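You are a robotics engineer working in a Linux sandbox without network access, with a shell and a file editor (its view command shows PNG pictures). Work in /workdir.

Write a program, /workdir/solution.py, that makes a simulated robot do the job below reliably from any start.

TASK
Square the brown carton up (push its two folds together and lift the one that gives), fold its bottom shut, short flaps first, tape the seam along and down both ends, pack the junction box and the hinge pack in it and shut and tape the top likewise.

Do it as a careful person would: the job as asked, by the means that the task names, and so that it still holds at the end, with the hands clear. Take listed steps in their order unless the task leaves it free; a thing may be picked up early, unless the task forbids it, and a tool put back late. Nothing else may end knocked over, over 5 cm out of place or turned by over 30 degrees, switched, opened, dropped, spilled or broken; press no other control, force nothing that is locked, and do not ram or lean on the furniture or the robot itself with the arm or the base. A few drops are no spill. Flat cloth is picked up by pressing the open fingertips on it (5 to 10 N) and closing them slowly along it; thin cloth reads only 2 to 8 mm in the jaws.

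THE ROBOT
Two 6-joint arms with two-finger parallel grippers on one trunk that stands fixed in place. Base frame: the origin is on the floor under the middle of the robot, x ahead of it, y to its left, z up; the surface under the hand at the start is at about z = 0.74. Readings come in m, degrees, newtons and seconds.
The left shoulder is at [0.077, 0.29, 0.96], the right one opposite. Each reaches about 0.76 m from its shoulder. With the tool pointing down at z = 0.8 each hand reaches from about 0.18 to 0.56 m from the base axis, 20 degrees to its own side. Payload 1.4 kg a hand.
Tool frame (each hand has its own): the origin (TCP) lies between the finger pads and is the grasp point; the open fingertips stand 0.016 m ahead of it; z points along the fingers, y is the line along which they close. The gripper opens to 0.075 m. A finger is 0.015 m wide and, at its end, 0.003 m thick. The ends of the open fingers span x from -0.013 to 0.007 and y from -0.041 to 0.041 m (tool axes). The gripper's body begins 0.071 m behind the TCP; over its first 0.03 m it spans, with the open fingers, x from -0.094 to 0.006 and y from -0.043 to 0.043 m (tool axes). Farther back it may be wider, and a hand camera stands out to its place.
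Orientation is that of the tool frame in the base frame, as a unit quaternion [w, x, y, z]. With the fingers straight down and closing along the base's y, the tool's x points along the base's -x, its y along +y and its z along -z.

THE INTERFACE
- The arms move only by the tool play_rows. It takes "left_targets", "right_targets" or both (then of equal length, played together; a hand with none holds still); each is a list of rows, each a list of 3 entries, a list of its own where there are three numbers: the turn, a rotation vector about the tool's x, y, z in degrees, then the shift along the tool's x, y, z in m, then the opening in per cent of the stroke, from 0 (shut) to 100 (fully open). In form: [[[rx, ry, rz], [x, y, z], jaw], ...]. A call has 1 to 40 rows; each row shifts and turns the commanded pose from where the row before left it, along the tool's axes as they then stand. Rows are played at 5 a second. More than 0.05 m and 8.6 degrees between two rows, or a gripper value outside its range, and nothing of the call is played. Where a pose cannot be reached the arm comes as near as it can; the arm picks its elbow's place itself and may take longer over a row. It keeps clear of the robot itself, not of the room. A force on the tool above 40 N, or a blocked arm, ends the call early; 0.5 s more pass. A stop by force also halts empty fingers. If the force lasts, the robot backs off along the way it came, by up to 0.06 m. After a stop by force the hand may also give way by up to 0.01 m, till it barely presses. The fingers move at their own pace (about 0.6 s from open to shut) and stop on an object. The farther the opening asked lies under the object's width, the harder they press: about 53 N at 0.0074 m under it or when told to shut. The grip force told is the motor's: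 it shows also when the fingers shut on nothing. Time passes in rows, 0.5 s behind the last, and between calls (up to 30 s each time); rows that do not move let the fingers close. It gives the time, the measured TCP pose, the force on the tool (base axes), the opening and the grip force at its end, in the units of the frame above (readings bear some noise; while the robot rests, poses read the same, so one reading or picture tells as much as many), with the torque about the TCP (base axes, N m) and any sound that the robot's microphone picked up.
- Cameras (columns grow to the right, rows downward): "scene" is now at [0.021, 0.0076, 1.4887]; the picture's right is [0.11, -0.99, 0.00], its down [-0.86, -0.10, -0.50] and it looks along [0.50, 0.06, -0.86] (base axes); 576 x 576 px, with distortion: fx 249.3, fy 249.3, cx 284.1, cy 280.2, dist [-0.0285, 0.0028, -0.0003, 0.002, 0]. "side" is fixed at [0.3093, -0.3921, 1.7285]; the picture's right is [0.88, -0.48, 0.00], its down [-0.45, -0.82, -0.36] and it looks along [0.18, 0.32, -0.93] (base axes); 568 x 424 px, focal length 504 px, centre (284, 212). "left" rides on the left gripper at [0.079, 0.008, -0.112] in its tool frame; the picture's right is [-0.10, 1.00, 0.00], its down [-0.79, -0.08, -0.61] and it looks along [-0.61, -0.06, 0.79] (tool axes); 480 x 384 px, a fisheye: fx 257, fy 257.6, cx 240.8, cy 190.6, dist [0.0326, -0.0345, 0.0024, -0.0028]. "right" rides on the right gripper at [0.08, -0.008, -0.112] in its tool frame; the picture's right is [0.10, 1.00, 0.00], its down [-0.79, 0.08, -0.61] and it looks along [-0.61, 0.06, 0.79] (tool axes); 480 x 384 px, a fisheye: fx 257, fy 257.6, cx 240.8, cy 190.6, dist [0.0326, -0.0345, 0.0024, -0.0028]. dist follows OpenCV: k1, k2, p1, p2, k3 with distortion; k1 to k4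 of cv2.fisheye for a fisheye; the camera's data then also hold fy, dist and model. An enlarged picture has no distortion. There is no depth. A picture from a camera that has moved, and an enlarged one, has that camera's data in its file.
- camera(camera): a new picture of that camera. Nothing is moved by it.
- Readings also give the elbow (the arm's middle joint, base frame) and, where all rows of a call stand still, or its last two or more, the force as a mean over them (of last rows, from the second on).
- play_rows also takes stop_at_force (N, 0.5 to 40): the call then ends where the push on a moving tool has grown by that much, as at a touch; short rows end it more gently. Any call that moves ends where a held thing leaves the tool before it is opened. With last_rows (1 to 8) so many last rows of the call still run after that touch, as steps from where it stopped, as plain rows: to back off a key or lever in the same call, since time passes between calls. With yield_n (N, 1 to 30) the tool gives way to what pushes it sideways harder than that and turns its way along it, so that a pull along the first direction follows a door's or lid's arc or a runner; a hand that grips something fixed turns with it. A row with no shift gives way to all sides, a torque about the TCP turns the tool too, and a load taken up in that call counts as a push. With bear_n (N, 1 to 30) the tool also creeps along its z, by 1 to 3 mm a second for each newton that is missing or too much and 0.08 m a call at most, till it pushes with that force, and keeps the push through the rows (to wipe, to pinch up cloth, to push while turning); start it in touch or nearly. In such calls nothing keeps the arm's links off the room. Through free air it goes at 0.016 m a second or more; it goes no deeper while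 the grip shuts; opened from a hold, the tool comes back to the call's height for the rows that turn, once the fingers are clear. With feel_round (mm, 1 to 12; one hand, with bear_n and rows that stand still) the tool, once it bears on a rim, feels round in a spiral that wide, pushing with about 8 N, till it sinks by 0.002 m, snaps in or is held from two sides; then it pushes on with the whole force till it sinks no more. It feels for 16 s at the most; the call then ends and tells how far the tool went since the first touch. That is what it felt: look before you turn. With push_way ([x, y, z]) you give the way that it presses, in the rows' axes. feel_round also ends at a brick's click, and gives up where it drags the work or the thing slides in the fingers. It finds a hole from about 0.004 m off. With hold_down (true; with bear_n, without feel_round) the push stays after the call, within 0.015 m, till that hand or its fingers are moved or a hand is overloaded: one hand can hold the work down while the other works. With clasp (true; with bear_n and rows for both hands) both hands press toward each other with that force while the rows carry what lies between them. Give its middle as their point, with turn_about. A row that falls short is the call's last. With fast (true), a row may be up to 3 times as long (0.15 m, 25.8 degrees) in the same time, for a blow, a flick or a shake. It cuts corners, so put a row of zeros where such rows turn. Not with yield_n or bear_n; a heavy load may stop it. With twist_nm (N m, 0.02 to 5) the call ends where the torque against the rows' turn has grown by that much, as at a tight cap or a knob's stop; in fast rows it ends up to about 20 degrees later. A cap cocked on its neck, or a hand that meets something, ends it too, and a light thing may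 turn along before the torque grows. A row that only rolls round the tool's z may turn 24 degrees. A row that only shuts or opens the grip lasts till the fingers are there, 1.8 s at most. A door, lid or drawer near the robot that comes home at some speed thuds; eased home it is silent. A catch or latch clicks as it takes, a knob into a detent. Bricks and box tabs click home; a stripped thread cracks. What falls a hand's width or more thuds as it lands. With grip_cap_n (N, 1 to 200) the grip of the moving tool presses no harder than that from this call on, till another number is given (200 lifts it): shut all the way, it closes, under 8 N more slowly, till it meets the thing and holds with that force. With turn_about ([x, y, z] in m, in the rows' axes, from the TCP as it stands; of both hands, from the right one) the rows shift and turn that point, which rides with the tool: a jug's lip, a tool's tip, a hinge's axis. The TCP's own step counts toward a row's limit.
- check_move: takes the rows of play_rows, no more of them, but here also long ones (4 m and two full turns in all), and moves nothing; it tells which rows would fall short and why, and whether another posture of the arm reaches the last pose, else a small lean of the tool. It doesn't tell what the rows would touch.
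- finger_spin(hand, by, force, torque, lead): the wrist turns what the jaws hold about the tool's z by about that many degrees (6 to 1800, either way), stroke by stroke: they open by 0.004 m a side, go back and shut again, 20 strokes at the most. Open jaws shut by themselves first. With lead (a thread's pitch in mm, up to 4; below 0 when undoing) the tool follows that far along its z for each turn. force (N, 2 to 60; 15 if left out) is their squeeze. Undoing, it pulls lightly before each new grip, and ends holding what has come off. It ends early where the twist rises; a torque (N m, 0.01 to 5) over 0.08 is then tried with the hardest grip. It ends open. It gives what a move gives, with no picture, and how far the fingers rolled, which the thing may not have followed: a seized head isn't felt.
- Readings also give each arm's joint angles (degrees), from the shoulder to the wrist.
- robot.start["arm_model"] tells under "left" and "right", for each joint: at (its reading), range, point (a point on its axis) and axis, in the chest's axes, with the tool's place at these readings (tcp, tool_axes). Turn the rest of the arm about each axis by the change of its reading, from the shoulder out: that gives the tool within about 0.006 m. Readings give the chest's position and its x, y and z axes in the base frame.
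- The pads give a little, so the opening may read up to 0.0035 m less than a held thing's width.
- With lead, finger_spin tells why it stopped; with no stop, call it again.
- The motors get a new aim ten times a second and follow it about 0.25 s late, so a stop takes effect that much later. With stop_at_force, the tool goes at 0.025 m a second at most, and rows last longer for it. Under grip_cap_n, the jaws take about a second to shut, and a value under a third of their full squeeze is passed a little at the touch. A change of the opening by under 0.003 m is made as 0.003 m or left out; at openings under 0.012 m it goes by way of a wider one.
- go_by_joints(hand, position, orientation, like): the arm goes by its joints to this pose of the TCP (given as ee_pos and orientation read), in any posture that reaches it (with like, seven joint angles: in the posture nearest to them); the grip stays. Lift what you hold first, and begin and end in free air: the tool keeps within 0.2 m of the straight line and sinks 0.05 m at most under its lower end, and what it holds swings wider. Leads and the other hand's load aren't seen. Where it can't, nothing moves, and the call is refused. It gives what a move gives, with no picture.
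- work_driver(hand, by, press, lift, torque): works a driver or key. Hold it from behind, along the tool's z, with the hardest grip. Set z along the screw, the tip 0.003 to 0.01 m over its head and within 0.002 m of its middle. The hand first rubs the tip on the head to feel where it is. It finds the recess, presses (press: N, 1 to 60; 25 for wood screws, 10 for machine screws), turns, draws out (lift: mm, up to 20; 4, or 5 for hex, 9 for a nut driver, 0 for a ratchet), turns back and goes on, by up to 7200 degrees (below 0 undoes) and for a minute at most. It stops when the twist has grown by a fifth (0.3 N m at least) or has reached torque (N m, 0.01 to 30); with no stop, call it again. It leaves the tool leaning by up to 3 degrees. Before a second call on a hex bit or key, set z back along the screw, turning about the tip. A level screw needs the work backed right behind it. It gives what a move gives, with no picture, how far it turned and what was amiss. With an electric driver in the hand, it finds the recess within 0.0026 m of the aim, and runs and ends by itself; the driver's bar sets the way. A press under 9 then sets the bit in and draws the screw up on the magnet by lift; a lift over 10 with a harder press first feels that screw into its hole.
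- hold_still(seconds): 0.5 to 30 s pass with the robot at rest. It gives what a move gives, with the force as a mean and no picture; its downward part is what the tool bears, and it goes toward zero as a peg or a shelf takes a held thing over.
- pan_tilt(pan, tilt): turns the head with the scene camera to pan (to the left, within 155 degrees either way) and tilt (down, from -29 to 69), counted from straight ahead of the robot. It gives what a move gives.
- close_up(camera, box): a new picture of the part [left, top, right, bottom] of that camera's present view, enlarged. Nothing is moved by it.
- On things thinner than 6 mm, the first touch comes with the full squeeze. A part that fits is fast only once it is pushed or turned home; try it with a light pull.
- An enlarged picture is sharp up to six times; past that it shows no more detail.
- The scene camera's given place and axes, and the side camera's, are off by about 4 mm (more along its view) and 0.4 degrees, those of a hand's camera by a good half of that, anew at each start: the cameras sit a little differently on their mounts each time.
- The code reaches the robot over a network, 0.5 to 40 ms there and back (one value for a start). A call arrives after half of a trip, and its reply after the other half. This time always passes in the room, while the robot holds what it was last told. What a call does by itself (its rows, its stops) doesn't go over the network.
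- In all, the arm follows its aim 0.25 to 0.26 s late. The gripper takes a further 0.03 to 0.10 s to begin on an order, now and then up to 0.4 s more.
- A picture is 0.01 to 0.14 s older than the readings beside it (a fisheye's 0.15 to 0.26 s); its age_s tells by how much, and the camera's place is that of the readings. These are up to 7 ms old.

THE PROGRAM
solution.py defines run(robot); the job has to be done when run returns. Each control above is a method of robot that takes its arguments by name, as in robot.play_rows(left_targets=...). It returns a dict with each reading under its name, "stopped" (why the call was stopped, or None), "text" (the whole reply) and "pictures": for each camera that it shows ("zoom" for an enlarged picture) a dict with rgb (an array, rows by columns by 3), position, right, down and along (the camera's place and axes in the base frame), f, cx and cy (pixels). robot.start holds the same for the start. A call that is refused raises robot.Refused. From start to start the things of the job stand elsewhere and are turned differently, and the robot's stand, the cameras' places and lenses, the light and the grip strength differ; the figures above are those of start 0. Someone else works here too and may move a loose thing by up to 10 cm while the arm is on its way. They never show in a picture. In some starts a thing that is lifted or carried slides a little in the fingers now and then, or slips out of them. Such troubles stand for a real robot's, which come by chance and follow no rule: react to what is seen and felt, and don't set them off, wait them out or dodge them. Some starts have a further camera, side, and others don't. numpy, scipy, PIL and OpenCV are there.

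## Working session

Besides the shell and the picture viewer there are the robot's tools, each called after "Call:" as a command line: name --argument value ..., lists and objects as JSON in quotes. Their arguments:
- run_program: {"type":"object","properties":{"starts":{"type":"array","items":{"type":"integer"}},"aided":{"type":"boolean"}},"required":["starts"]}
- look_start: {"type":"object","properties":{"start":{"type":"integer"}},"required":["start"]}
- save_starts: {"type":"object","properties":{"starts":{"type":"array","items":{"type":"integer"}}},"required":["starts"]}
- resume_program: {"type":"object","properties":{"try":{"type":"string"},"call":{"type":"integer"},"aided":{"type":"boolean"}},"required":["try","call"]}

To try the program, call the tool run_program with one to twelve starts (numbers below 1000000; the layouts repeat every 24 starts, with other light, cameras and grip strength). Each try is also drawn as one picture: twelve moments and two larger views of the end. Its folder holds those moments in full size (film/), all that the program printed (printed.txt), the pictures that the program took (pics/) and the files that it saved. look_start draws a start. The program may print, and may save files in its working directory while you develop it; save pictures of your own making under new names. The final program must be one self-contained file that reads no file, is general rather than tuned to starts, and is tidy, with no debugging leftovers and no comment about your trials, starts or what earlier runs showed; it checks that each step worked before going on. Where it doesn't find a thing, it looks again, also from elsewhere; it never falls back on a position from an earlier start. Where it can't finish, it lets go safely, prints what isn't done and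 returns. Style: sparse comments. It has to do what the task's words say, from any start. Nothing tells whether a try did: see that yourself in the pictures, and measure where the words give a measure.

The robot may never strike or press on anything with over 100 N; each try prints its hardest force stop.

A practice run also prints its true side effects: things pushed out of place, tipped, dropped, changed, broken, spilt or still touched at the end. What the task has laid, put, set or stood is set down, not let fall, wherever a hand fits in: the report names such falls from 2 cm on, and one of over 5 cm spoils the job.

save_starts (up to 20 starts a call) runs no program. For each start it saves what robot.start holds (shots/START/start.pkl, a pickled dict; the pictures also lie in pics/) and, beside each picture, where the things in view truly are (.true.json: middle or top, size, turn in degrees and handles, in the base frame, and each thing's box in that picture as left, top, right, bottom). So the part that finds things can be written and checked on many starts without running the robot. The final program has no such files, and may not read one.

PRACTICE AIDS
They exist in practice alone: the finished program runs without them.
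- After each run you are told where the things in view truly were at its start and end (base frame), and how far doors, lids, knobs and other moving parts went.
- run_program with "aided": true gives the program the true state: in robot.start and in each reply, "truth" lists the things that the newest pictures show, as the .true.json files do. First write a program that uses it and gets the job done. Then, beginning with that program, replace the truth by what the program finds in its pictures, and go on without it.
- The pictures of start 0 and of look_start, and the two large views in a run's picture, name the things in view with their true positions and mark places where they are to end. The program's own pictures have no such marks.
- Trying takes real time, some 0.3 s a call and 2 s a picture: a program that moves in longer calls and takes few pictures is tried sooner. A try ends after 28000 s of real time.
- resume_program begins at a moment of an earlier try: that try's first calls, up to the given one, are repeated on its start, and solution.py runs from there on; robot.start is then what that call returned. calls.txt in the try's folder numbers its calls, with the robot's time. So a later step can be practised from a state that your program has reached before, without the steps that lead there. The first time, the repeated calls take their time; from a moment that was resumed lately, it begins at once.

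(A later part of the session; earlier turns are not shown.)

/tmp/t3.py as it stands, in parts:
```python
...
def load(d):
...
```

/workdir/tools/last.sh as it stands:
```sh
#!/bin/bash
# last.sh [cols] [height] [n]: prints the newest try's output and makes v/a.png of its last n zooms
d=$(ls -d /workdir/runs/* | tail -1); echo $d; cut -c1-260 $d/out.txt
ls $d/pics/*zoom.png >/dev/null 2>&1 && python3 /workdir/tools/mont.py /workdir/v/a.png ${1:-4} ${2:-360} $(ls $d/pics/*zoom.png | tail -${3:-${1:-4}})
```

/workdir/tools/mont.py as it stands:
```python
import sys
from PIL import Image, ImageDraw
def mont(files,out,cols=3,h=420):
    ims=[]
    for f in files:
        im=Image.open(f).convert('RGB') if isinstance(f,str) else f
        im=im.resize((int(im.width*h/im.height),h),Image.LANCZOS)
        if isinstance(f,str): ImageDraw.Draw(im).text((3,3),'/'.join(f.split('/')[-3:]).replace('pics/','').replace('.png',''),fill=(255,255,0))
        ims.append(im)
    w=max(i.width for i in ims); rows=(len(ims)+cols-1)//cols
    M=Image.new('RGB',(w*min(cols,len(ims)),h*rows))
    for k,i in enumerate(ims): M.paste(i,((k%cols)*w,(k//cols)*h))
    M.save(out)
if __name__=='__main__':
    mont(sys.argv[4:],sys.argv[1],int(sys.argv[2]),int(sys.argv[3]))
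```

```bash
cd /workdir && tools/last.sh 4 360 8
```

```text
/workdir/runs/096_start0
calib [259, 211, 224, 215, 168, 66, 266, 104, 176, 132, 74, 91, 86, 121, 55, 34, 257, 260] [1.6 1. ] z 0.7404 [array([ 0.9,  0.1, -0.5, -1.9,  1.8, -3.8]), array([-0.3, -0. ,  0. ,  0.8, -0.1, -1.4])]
<hinge pack 2.38> <junction box 1.88> <tape gun 0.94> spot [ 0.475  -0.04    0.7404]
<junction box 1.88> grasp 0.73 0 (0, 0, 0)
there 0.06503759398496241
[44] taken K[0.45 -0.186 0.813] ypr[-97 0 0] th 2 FRBL [0 0 0 0 0 0 0 0] L[-323 -35 -59] F[0 0 1] o53.3
[48] down K[0.45 -0.186 0.813] ypr[-97 0 0] th 2 L[-468 0 -57] F[0 0 0] o53.3
<junction box 1.85> <hinge pack 2.37> grasp 0.68 0 (0, 30, 0)
there 0.09522012578616351
[59] taken K[0.45 -0.186 0.813] ypr[-97 0 0] th 2 L[-294 77 -69] F[-2 0 1] o49.4
[63] down K[0.45 -0.186 0.813] ypr[-97 0 0] th 2 L[-364 128 -70] F[0 0 -1] o49.4
<hinge pack 2.36> <carton 0.98> [70] see [ 0.45 -0.189] -98 err [ 0 -3 1] [0 0 0] a 1/2 f [0 0 0 0]/[0 0 0 0]
slide 7 {'left': ([-0.14, -0.09], 7), 'right': ([0.0, 0.09], 7)}
<carton 0.98> [75] see [ 0.498 -0.133] -84 err [ 0 -2 1] [0 0 0] a 1/2 f [0 0 0 0]/[0 0 0 0]
<carton 0.98> [76] see [ 0.498 -0.133] -84 err [ 0 -2 1] [0 0 0] a 1/2 f [0 0 0 0]/[0 0 0 0]
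[78] table K[0.498 -0.131 0.813] ypr[-83 0 0] th 2 L[9 16 -55] F[0 -1 2] o0.0 R[56 -103 -38] F[-2 -1 2] o74.9
[79] touch K[0.505 -0.13 0.813] ypr[-81 0 0] th 2 R[51 -93 -41] F[-2 0 2] o74.9
[80] press K[0.505 -0.13 0.813] ypr[-81 0 0] th 2 L[8 9 -64] F[-1 2 18] o0.0 R[51 -93 -41] F[-2 0 2] o74.9
[82] hooked K[0.505 -0.13 0.813] ypr[-81 0 0] th 2 R[52 -76 -18] F[-1 0 -3] o74.9
[83] pinch K[0.505 -0.13 0.813] ypr[-81 0 0] th 2 R[52 -77 -18] F[0 0 -2] o0.0
[84] free K[0.505 -0.13 0.813] ypr[-81 0 0] th 2 R[53 -77 -18] F[0 0 -2] o0.0
<carton 0.98> [86] see [ 0.506 -0.132] -82 err [ 1 -2 1] [ 0 0 -1] a 1/2 f [0 0 0 0]/[0 0 0 0]
<carton 0.98> [87] see [ 0.506 -0.132] -82 err [ 1 -2 1] [ 0 0 -1] a 1/2 f [0 0 0 0]/[0 0 0 0]
slide 4 {'left': ([-0.14, -0.09], 4), 'right': ([0.0, 0.09], 4)}
<carton 0.98> [92] see [ 0.493 -0.135] -82 err [ 0 -3 1] [0 0 0] a 1/2 f [0 0 0 0]/[0 0 0 0]
<carton 0.98> [93] see [ 0.494 -0.135] -82 err [ 1 -2 1] [ 0 0 -1] a 1/2 f [0 0 0 0]/[0 0 0 0]
[95] table K[0.493 -0.133 0.813] ypr[-81 0 0] th 2 L[8 15 -56] F[0 0 1] o0.0 R[57 -102 -39] F[-1 0 2] o74.9
[96] touch K[0.501 -0.13 0.813] ypr[-80 0 0] th 2 R[56 -93 -41] F[-1 0 2] o74.9
[97] press K[0.502 -0.131 0.813] ypr[-80 0 0] th 2 L[10 10 -64] F[-2 1 18] o0.0 R[55 -93 -41] F[-1 1 2] o74.9
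[99] hooked K[0.502 -0.131 0.813] ypr[-80 0 0] th 2 FRBL [0 0 -4 0 0 0 0 0] R[57 -90 -35] F[-3 1 -6] o74.9
[100] pinch K[0.511 -0.129 0.813] ypr[-78 0 0] th 2 FRBL [0 0 0 0 0 0 0 0] R[50 -89 -23] F[-2 0 -4] o0.0
[101] free K[0.51 -0.127 0.813] ypr[-78 0 0] th 2 R[52 -88 -23] F[0 -1 -1] o0.0
<carton 0.98> [103] see [ 0.511 -0.13 ] -79 err [ 1 -2 1] [ 0 0 -1] a 1/2 f [0 0 0 0]/[0 0 0 0]
<carton 0.98> [104] see [ 0.511 -0.129] -79 err [ 1 -2 1] [ 0 0 -1] a 1/2 f [0 0 0 0]/[0 0 0 0]
slide 4 {'left': ([-0.14, -0.09], 4), 'right': ([0.0, 0.09], 4)}
<carton 0.98> [109] see [ 0.494 -0.132] -81 err [ 1 -2 1] [ 0 0 -1] a 1/2 f [0 0 0 0]/[0 0 0 0]
<carton 0.98> [110] see [ 0.494 -0.132] -81 err [ 1 -2 1] [0 0 0] a 1/2 f [0 0 0 0]/[0 0 0 0]
[112] table K[0.494 -0.13 0.813] ypr[-81 0 0] th 2 L[8 16 -56] F[1 0 2] o0.0 R[57 -103 -38] F[0 1 2] o74.6
[113] touch K[0.501 -0.122 0.813] ypr[-76 0 0] th 2 R[56 -95 -37] F[-4 0 3] o74.6
[114] press K[0.501 -0.123 0.813] ypr[-77 0 0] th 2 L[14 8 -64] F[-1 1 18] o0.0 R[55 -95 -38] F[-2 -1 3] o74.6
[116] hooked K[0.501 -0.123 0.813] ypr[-77 0 0] th 2 R[57 -80 -15] F[-1 1 -3] o74.6
[117] pinch K[0.501 -0.123 0.813] ypr[-77 0 0] th 2 R[57 -80 -16] F[-1 0 -3] o0.0
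[118] free K[0.501 -0.122 0.813] ypr[-77 0 0] th 2 R[57 -79 -16] F[1 0 -2] o0.0
<carton 0.98> [120] see [ 0.501 -0.124] -77 err [ 1 -2 1] [0 0 0] a 1/2 f [0 0 0 0]/[0 0 0 0]
<carton 0.98> [121] see [ 0.501 -0.124] -77 err [ 1 -2 1] [ 0 0 -1] a 1/2 f [0 0 0 0]/[0 0 0 0]
slide 4 {'left': ([-0.14, -0.09], 4), 'right': ([0.0, 0.09], 4)}
<carton 0.98> [126] see [ 0.486 -0.135] -82 err [ 1 -2 1] [ 0 0 -1] a 1/2 f [0 0 0 0]/[0 0 0 0]
<carton 0.98> [127] see [ 0.486 -0.135] -82 err [ 0 -2 1] [ 0 0 -1] a 1/2 f [0 0 0 0]/[0 0 0 0]
!! limit right -0.2 [ 34.  13.  71. -43.  20. -71.]
!! limit right -1.2 [ 34.  27.  71. -57.  20. -71.]
[129] table K[0.485 -0.132 0.813] ypr[-82 0 0] th 2 L[8 15 -56] F[0 0 1] o0.0 R[57 -103 -37] F[-2 0 2] o74.9
[130] touch K[0.494 -0.131 0.813] ypr[-79 0 0] th 2 R[52 -95 -39] F[-2 0 3] o74.9
[131] press K[0.494 -0.132 0.813] ypr[-80 0 0] th 2 L[7 7 -64] F[-1 0 18] o0.0 R[52 -95 -40] F[-2 0 2] o74.9
[133] hooked K[0.494 -0.132 0.813] ypr[-80 0 0] th 2 R[53 -76 -19] F[-2 0 -3] o74.9
[134] pinch K[0.494 -0.132 0.813] ypr[-80 0 0] th 2 R[54 -76 -18] F[0 0 -2] o0.0
[135] free K[0.494 -0.131 0.813] ypr[-79 0 0] th 2 R[54 -76 -18] F[0 -1 -2] o0.0
<carton 0.98> [137] see [ 0.495 -0.134] -80 err [ 1 -2 1] [ 0 0 -1] a 1/2 f [0 0 0 0]/[0 0 0 0]
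<carton 0.98> [138] see [ 0.494 -0.134] -80 err [ 0 -2 1] [0 0 0] a 1/2 f [0 0 0 0]/[0 0 0 0]
[140] table K[0.494 -0.131 0.813] ypr[-79 0 0] th 2 L[4 13 -57] F[-3 3 2] o0.0 R[58 -103 -37] F[-1 0 2] o74.4
[141] touch K[0.503 -0.126 0.813] ypr[-77 0 0] th 2 R[56 -94 -37] F[-3 0 3] o74.4
[142] press K[0.505 -0.128 0.813] ypr[-78 0 0] th 2 L[7 6 -63] F[-1 1 18] o0.0 R[55 -96 -39] F[-2 0 2] o74.4
[144] hooked K[0.505 -0.128 0.813] ypr[-78 0 0] th 2 R[56 -80 -17] F[-1 0 -2] o74.4
[145] pinch K[0.505 -0.128 0.813] ypr[-78 0 0] th 2 R[55 -80 -17] F[-1 0 -2] o0.0
[146] free K[0.504 -0.128 0.813] ypr[-78 0 0] th 2 R[55 -80 -17] F[-1 1 -2] o0.0
<carton 0.98> [148] see [ 0.505 -0.13 ] -78 err [ 0 -2 1] [0 0 0] a 1/2 f [0 0 0 0]/[0 0 0 0]
<carton 0.98> [149] see [ 0.505 -0.13 ] -78 err [ 1 -2 1] [ 0 0 -1] a 1/2 f [0 0 0 0]/[0 0 0 0]
slide 4 {'left': ([-0.14, -0.09], 4), 'right': ([0.0, 0.09], 4)}
<carton 0.98> [154] see [ 0.487 -0.132] -84 err [ 1 -3 1] [ 0 0 -1] a 1/2 f [0 0 0 0]/[0 0 0 0]
<carton 0.98> [155] see [ 0.487 -0.132] -84 err [ 1 -2 1] [ 0 0 -1] a 1/2 f [0 0 0 0]/[0 0 0 0]
!! limit right -0.4 [ 36.  27.  70. -54.  22. -69.]
[157] table K[0.486 -0.13 0.813] ypr[-83 0 0] th 2 L[6 16 -56] F[1 0 1] o0.0 R[58 -102 -38] F[-2 -1 2] o74.6
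[158] touch K[0.494 -0.129 0.813] ypr[-80 0 0] th 2 R[53 -95 -40] F[-1 -1 2] o74.6
[159] press K[0.495 -0.13 0.813] ypr[-81 0 0] th 2 L[6 9 -64] F[-1 2 19] o0.0 R[52 -95 -40] F[-1 0 2] o74.6
[161] hooked K[0.495 -0.13 0.813] ypr[-81 0 0] th 2 R[52 -75 -17] F[-1 0 -2] o74.6
[162] pinch K[0.495 -0.13 0.813] ypr[-81 0 0] th 2 R[52 -75 -17] F[0 1 -3] o0.0
[163] free K[0.494 -0.129 0.813] ypr[-81 0 0] th 2 R[52 -75 -17] F[0 1 -3] o0.0
<carton 0.98> [165] see [ 0.495 -0.132] -81 err [ 1 -2 1] [ 0 0 -1] a 1/2 f [0 0 0 0]/[0 0 0 0]
<carton 0.98> [166] see [ 0.495 -0.132] -81 err [ 0 -2 1] [0 0 0] a 1/2 f [0 0 0 0]/[0 0 0 0]
[168] table K[0.494 -0.129 0.813] ypr[-81 0 0] th 2 L[6 14 -55] F[1 0 2] o0.0 R[59 -103 -38] F[-1 0 2] o74.9
[169] touch K[0.502 -0.128 0.813] ypr[-78 0 0] th 2 R[54 -94 -40] F[-2 -1 2] o74.9
[170] press K[0.503 -0.128 0.813] ypr[-78 0 0] th 2 L[6 8 -64] F[-2 1 18] o0.0 R[53 -95 -40] F[-3 -1 2] o74.9
[172] hooked K[0.503 -0.128 0.813] ypr[-78 0 0] th 2 R[54 -76 -18] F[-1 0 -2] o74.9
[173] pinch K[0.503 -0.128 0.813] ypr[-78 0 0] th 2 R[54 -75 -18] F[-1 0 -2] o0.0
[174] free K[0.503 -0.128 0.813] ypr[-78 0 0] th 2 R[54 -75 -18] F[0 0 -3] o0.0
<carton 0.98> [176] see [ 0.503 -0.13 ] -78 err [ 0 -2 1] [0 0 0] a 1/2 f [0 0 0 0]/[0 0 0 0]
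<carton 0.98> [177] see [ 0.503 -0.13 ] -78 err [ 0 -2 1] [0 0 0] a 1/2 f [0 0 0 0]/[0 0 0 0]
slide 4 {'left': ([-0.14, -0.09], 4), 'right': ([0.0, 0.09], 4)}
<carton 0.98> [182] see [ 0.488 -0.134] -82 err [ 1 -2 1] [0 0 0] a 1/2 f [0 0 0 0]/[0 0 0 0]
<carton 0.98> [183] see [ 0.488 -0.134] -82 err [ 1 -2 1] [0 0 0] a 1/2 f [0 0 0 0]/[0 0 0 0]
!! limit right -0.3 [ 34.  13.  71. -43.  19. -72.]
!! limit right -0.0 [ 34.  27.  70. -57.  19. -72.]
[185] table K[0.487 -0.131 0.813] ypr[-82 0 0] th 2 L[8 13 -55] F[0 0 1] o0.0 R[59 -104 -38] F[-2 2 2] o74.6
[186] touch K[0.495 -0.13 0.813] ypr[-79 0 0] th 2 R[55 -95 -40] F[-2 -1 2] o74.6
[187] press K[0.496 -0.131 0.813] ypr[-79 0 0] th 2 L[6 8 -64] F[-2 1 19] o0.0 R[53 -95 -40] F[-1 -1 2] o74.6
[189] hooked K[0.496 -0.131 0.813] ypr[-79 0 0] th 2 R[54 -78 -17] F[-1 0 -3] o74.6
[190] pinch K[0.496 -0.131 0.813] ypr[-79 0 0] th 2 R[55 -77 -16] F[0 0 -3] o0.0
[191] free K[0.495 -0.13 0.813] ypr[-79 0 0] th 2 R[56 -76 -16] F[-1 1 -3] o0.0
<carton 0.98> [193] see [ 0.495 -0.132] -79 err [ 0 -2 1] [0 0 0] a 1/2 f [0 0 0 0]/[0 0 0 0]
stand -0.27 left (0, 15, -1) -18.0
!! limit left -4.6 [-75.  87. -58.  28. -56.  36.]
left hand out of reach, approached as far as the arm can: row 18 (row 18: the arm would meet the robot's body; short by 0.006 m and 1.0 degrees) !! stopped row 18 (row 18: the arm would meet the robot's body; short by 0.006 m and 1.0 degrees)
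!! limit left -5.7 [-69.  88. -58.  22. -52.  43.]
[195] in K[0.509 -0.126 0.813] ypr[-74 0 0] th 2 L[53 -102 -48] F[0 3 4] o49.4
!! limit left -6.8 [-66.  77. -58.  30. -50.  47.]
[196] raised K[0.512 -0.128 0.813] ypr[-72 0 0] th 2 L[45 -77 39] F[1 -2 -2] o49.4
!! limit left -6.8 [-66.  77. -58.  30. -50.  47.]
[197] pinch K[0.512 -0.128 0.813] ypr[-72 0 0] th 2 L[45 -77 42] F[0 -1 -2] o0.0
Traceback (most recent call last):
  File "solution.py", line 1473, in run
    fn(robot)
    ~~^^^^^^^
  File "solution.py", line 1607, in run
    j.stand(*j.carton,j.spot+X*0.015,(-108,-100,-115))
    ~~~~~~~^^^^^^^^^^^^^^^^^^^^^^^^^^^^^^^^^^^^^^^^^^^
  File "solution.py", line 1024, in stand
    if bot.opening(side) < 0.001: snap(); raise Halt("missed")
                                          ^^^^^^^^^^^^^^^^^^^^
<run_path>.Halt: missed
```

View /workdir/v/a.png

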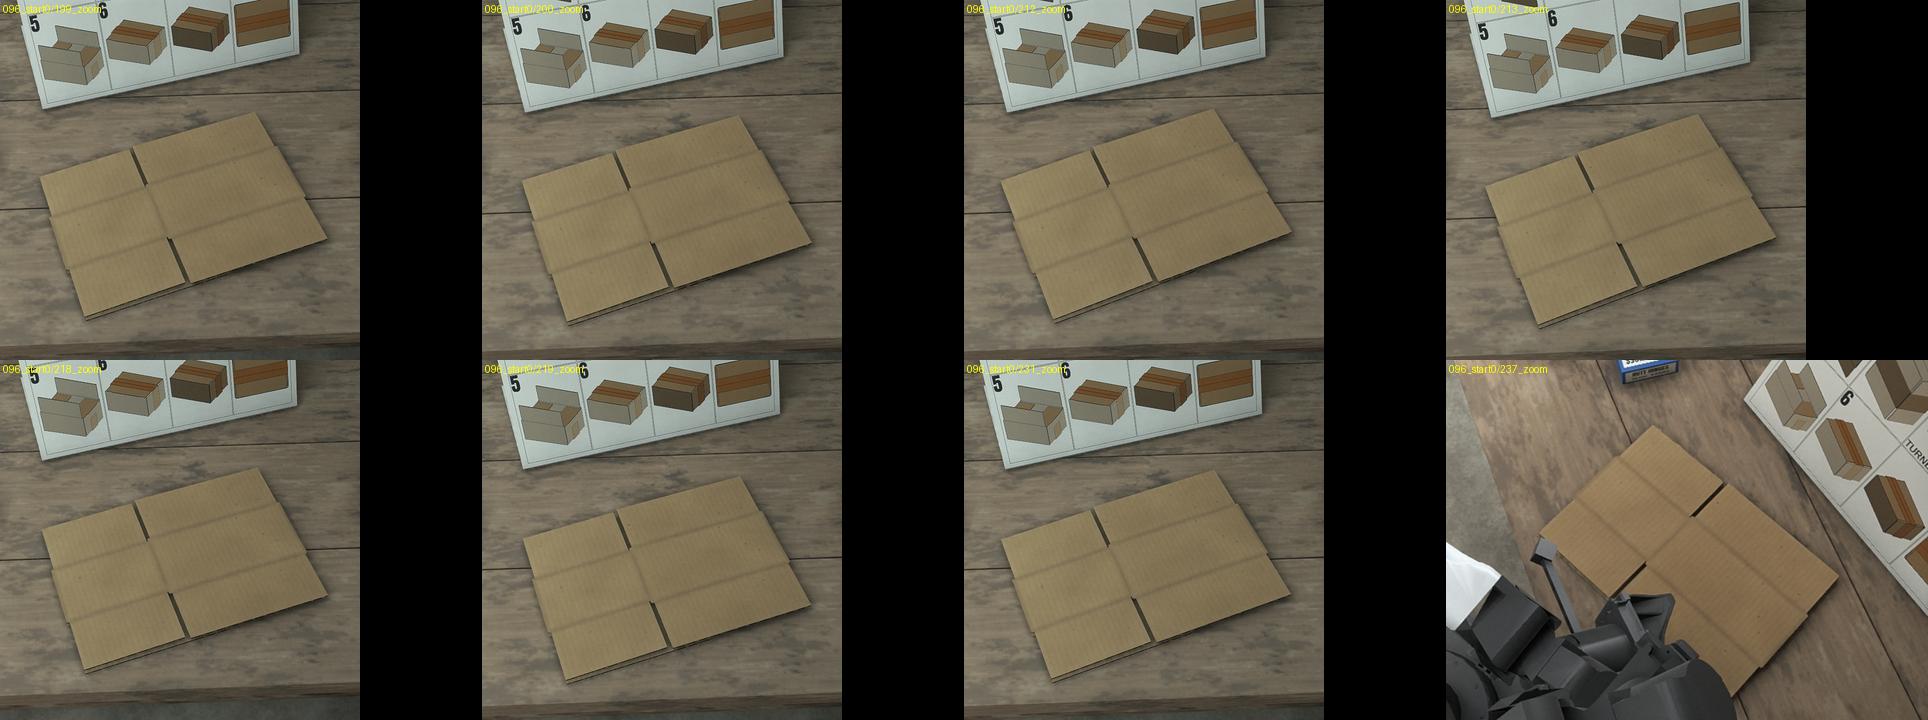

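```bash
cd /workdir && grep -l hooked runs/*/out.txt | tr '\n' ' '; echo; for d in $(grep -l hooked runs/0[0-8]*/out.txt | tail -5); do echo $d; grep -E "table|touch|hooked|pinch" $d | head -4 | cut -c1-170; done; grep -l take_flap exp/*; python3 - <<'E'
import json
d=json.load(open('/workdir/shots/0/pics/'+[f for f in __import__('os').listdir('/workdir/shots/0/pics') if 'scene.true' in f][0]))
for t in (d if isinstance(d,list) else d.get('things',d)):
    if 'bottom flap' in t['name'] or 'wall' in t['name']: print({k:v for k,v in t.items() if k in('name','size','foot_top_z','centre')})
E
```

```text
runs/035_start10/out.txt runs/051_start17/out.txt runs/096_start0/out.txt 
runs/035_start10/out.txt
[30] table K[0.485 -0.015 0.822] ypr[-84 0 0] th 2 FRBL [0 0 0 0 0 0 0 0] L[78 18 -50] F[0 -2 2] o0.0 R[127 -106 -41] F[-1 1 3] o74.9
[31] touch K[0.485 -0.015 0.822] ypr[-84 0 0] th 2 FRBL [0 0 0 0 0 0 0 0] R[124 -81 -40] F[-1 -1 1] o74.9
[34] hooked K[0.485 -0.015 0.822] ypr[-84 0 0] th 2 FRBL [0 0 -3 0 0 0 0 0] R[125 -79 -35] F[-3 1 -4] o74.9
[37] pinch K[0.49 -0.015 0.822] ypr[-81 0 0] th 2 FRBL [0 0 -18 0 0 0 0 0] R[126 -99 -44] F[-4 0 -3] o4.2
runs/051_start17/out.txt
[24] table K[0.496 -0.148 0.819] ypr[-88 0 0] th 2 FRBL [0 0 0 0 0 0 0 0] L[71 12 -36] F[0 0 1] o0.0 R[125 -103 -38] F[-1 1 2] o75.0
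[25] touch K[0.501 -0.147 0.819] ypr[-87 0 0] th 2 FRBL [0 0 0 0 0 0 0 0] R[123 -94 -42] F[-2 1 1] o75.0
[28] hooked K[0.501 -0.147 0.819] ypr[-87 0 0] th 2 FRBL [0 0 -5 0 0 0 0 0] R[124 -92 -34] F[-3 1 -6] o75.0
[29] pinch K[0.505 -0.146 0.819] ypr[-84 0 0] th 2 FRBL [0 0 -16 0 0 0 0 0] R[124 -114 -46] F[-3 1 -4] o4.4
exp/e19.py
exp/e30.py
exp/work_v1.py
exp/work_v2.py
{'name': 'brown carton left bottom flap', 'centre': [0.386, -0.077, 0.748]}
{'name': 'brown carton right bottom flap', 'centre': [0.361, -0.275, 0.744]}
{'name': 'brown carton front bottom flap', 'centre': [0.378, -0.106, 0.741]}
{'name': 'brown carton right wall', 'centre': [0.438, -0.285, 0.744]}
{'name': 'brown carton left wall', 'centre': [0.463, -0.086, 0.748]}
{'name': 'brown carton back bottom flap', 'centre': [0.361, -0.245, 0.75]}
{'name': 'brown carton back wall', 'centre': [0.442, -0.255, 0.75]}
```

```bash
cd /workdir && ls exp | tr '\n' ' '; for n in 3 4 5; do echo "## e$n"; cut -c1-200 exp/e$n.py | head -32; done; for d in runs/00[4-7]*; do echo $d; cat $d/out.txt $d/printed.txt 2>/dev/null | grep -E "walls|F" | cut -c1-150 | tail -6; done
```

```text
e1.py e10.py e11.py e12.py e13.py e14.py e15.py e16.py e17.py e18.py e19.py e2.py e20.py e21.py e22.py e23.py e24.py e25.py e26.py e27.py e28.py e29.py e3.py e30.py e31.py e32.py e33.py e34.py e35.py e36.py e37.py e38.py e39.py e4.py e40.py e41.py e42.py e43.py e44.py e45.py e46.py e47.py e48.py e49.py e5.py e50.py e51.py e52.py e53.py e54.py e55.py e6.py e7.py e8.py e9.py g.py old_carry.py work_v1.py work_v2.py ## e3

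def run(robot):
    b=Dev(robot)
    b.play(left=b.swing("left",pose([0.25,0.5,0.97],down(30))))
    P=vec(0.42,0.05,1.05); b.head(P)
    v=unit(P-vec(0.03,0,1.5)+[0,-0.06,0]); z=unit(np.cross(Z,v))
    for R in (frame(z,v),frame(z,np.cross(z,-v))):
        if ik("right",pose(P,R))[1]<0: R=R@rot(Z,180)
        T=pose(P,R); print(np.degrees(ik("right",T)[0]))
        b.play(right=b.swing("right",T),rest=3)
        for j in (100,0):
            b.grip("right",j)
            b.zoom("scene",at(T,[0,0,-0.1]),0.34); print("TT",b.read("right").tolist())
## e4

def run(robot):
    b=Dev(robot)
    yaw=-97; C=pose([0.459,-0.116,0.74],rot(Z,yaw)); U=C[:3,0]
    RL=down(yaw+90,40,yaw); RR=down(yaw+90,40,yaw+180)
    L=lambda u,h,R=RL: tip(at(C,[u,0,h]),R)
    Rr=lambda u,h,R=RR: tip(at(C,[u,0,h]),R)
    # slide the carton away from the gun first
    R0=down(yaw+90,15,yaw+180)
    b.play(left=b.swing("left",L(-0.2,0.1)),right=b.swing("right",Rr(0.26,0.1,R0)),jaws={"left":0,"right":0})
    b.go("right",Rr(0.26,-0.006,R0),Rr(0.18,-0.002,R0),Rr(0.22,0.01),speed=0.06,rest=2); b.carton()
    c=b.truth["inside"]; yaw=c["yaw"]; C=pose([c["top"][0],c["top"][1],0.74],rot(Z,yaw))@pose([0,0.0397,0]); U=C[:3,0]
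    b.play(left=b.line("left",L(-0.115,0.02),L(-0.115,-0.010),speed=0.06),right=b.line("right",Rr(0.255,-0.010),speed=0.06),rest=2); b.show("table","left","right")
    z0=b.read("right")[2,3]
    b.go("left",L(-0.098,-0.006),speed=0.04)
    for u in (0.25,0.245,0.241,0.238):
        T=Rr(u,0); T[2,3]=z0+0.0055
        b.settle("right",T,2); b.show("near","left","right")
    b.zoom("right",at(C,[0.24,0,0.01]),0.08);b.zoom("left",at(C,[-0.1,0,0]),0.08)
    A,B=b.read("left"),b.read("right")
    for F,h in ((8,0),(10,0.01),(14,0.02),(18,0.02),(22,0.02),(26,0.02),(30,0.02)):
        b.play(left=b.line("left",pressing("left",A,U*F-Z*4),speed=0.05),right=b.line("right",pressing("right",shifted(B,Z*h),-U*F+Z*F*h/0.34),speed=0.05),rest=4); b.show(f"F{F}","left","right"); b.ca
        if F==14: b.zoom("right",at(C,[0.24,0,0.01]),0.08);b.zoom("left",at(C,[-0.1,0,0]),0.08)
        if b.truth["left wall"]["now"]>5: break
    b.zoom("scene",at(C,[0.07,0,0]),0.5)
## e5

def run(robot):
    b=Dev(robot)
    C,yaw=flat(b); U,V=C[:3,0],C[:3,1]
    RL=down(yaw+90,35,yaw); RR=down(yaw+180,30,yaw+180)
    L=lambda u,h,R=RL: tip(at(C,[u,0,h]),R)
    Rr=lambda u,h,R=RR: tip(at(C,[u,0,h]),R)
    b.play(left=b.swing("left",L(-0.125,0.1)),right=b.swing("right",Rr(0.265,0.1)),jaws={"left":0,"right":30})
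    b.play(left=b.line("left",L(-0.125,-0.02),speed=0.06),right=b.line("right",Rr(0.265,-0.015),speed=0.06),rest=2); b.show("table","left","right")
    b.play(left=b.line("left",L(-0.09,-0.02),speed=0.04),right=b.line("right",Rr(0.23,-0.01),speed=0.04),rest=2); b.show("touch","left","right"); b.carton()
    A,B=b.read("left"),b.read("right")
    for F,h in ((8,0),(12,0.015),(16,0.03),(20,0.03),(24,0.03),(28,0.03),(32,0.03),(36,0.03)):
        if not b.play(left=b.line("left",pressing("left",A,U*F-Z*5),speed=0.05),right=b.line("right",pressing("right",shifted(B,Z*h),-U*F+Z*F*h/0.34),speed=0.05),rest=4): break
        b.show(f"F{F}","left","right"); b.carton()
        if F==16: b.zoom("left",at(C,[-0.1,0,0]),0.1)
        if b.truth["left wall"]["now"]>5: break
    b.zoom("scene",at(C,[0.07,0,0]),0.5)
runs/004_start0
rot 32.7 dp [-5.9 -4.4 -0.2] dr [-1.3887  1.323  -1.4533] dq [-0.3665 -1.0203  1.0041 -0.543   1.8648  1.445 ] F [-2.8, 1.8, -1.3] [-0.02, 0.03, -0.02
hold 35.2 dp [-3.7 -2.2  1.3] dr [-0.7875  0.2931 -0.799 ] dq [-0.2976 -1.0297  0.938  -0.5186  0.8107  0.6701] F [-3.4, 3.0, -0.9] [-0.05, 0.05, -0.0
gbj 36.2 dp [-3.1  7.8 -5.6] dr [ 3.6691 -1.0319  1.3759] dq [-0.6663  0.0471  1.1092  0.6688 -3.3465 -2.0961] F [-4.0, 2.3, -2.0] [0.03, -0.01, 0.02]
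zero 37.4 dp [-3.6  2.4 -1.9] dr [1.0313 0.3438 0.1146] dq [-0.2616  0.0143  0.4818  0.4609 -0.5156 -0.3805] F [-2.5, 1.7, -0.6] [0.03, 0.0, 0.05] Non
touch 42.9 dp [ 2.8 -5.1 27.9] dr [-0.8021 -0.9167  0.2292] dq [-0.2203 -3.212  -0.8433  2.838  -0.0442 -0.449 ] F [1.2, 1.0, 3.2] [0.0, 0.04, -0.01] 
up 45.4 dp [ -2.    3.  -16.9] dr [1.1434 1.2628 0.0003] dq [ 0.1098  1.8354  0.7683 -0.9005  0.0285  0.1093] F [-0.3, -0.6, -0.9] [-0.02, -0.02, -0.0
runs/005_start0
[13] at t=17.2 R: p [ 0.422 -0.46   0.769] dp [-20.  -9.  15.] dq [-1.8 -5.2  6.1 -1.4  0.3 -3.5] F [-3.4  0.6  0.2] M [0.0, -0.02, -0.01] op 0.053
[14] grip t=18.6 R: p [ 0.422 -0.461  0.769] dp [-20. -10.  15.] dq [-1.8 -4.9  5.6 -1.   0.7 -3.1] F [-4.2  1.3  1. ] M [-0.02, 0.05, -0.07] op 0.021
[15] lift t=20.7 R: p [ 0.391 -0.459  0.856] dp [-28.   1. -12.] dq [-1.2 -0.6  4.9  0.2  0.3 -2.5] F [ 0.3  0.1 -5.5] M [0.03, 0.31, -0.03] op 0.0218
[16] lift t=23.8 R: p [ 0.294 -0.249  1.019] dp [ -7. -49. -31.] dq [-10.   -3.1  11.3  -4.8   0.1   0.2] F [-0.1 -0.5 -5.1] M [-0.27, 0.15, -0.04] op
[17] show t=26.1 R: p [ 0.366 -0.182  1.066] dp [ -5. -64. -34.] dq [-8.6 -4.9 12.2 -1.9 -2.8  1.2] F [-2.5 -3.  -6.2] M [-0.27, 0.18, -0.02] op 0.021
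[21] show t=28.1 R: p [ 0.377 -0.176  1.058] dp [  6. -57. -42.] dq [-8.1 -0.6  6.3  3.3 -4.   3.4] F [ 1.4  3.4 -3. ] M [-0.25, 0.22, 0.03] op 0.0218
runs/006_start2
runs/007_start0
[15] a90 t=20.1 L: p [0.477 0.02  0.755] dp [ 5. 33.  8.] dq [ 3.1 -1.7  0.6  4.9 -1.9  1. ] F [-1.5 11.9  8. ] M [-0.05, 0.01, -0.08] op 0.0 R: p [ 0
     walls 2 2 178 | bot LRFB 0 0 0 0 | top 0 ? 0 0 | [0.431, -0.054, 0.841] -96.0 [0.468, -0.081, 0.773] 19
     walls 2 2 178 | bot LRFB 0 0 0 0 | top 0 ? 0 0 | [0.428, -0.064, 0.85] -99.0 [0.462, -0.102, 0.785] 26
     walls 2 2 178 | bot LRFB 0 0 0 0 | top 0 ? 0 0 | [0.428, -0.064, 0.85] -99.0 [0.462, -0.102, 0.785] 26
     walls 2 2 178 | bot LRFB 0 0 0 0 | top 0 ? 0 0 | [0.428, -0.064, 0.85] -99.0 [0.462, -0.102, 0.785] 26
     walls 2 2 178 | bot LRFB 0 0 0 0 | top 0 ? 0 0 | [0.428, -0.064, 0.85] -99.0 [0.462, -0.102, 0.785] 26
```

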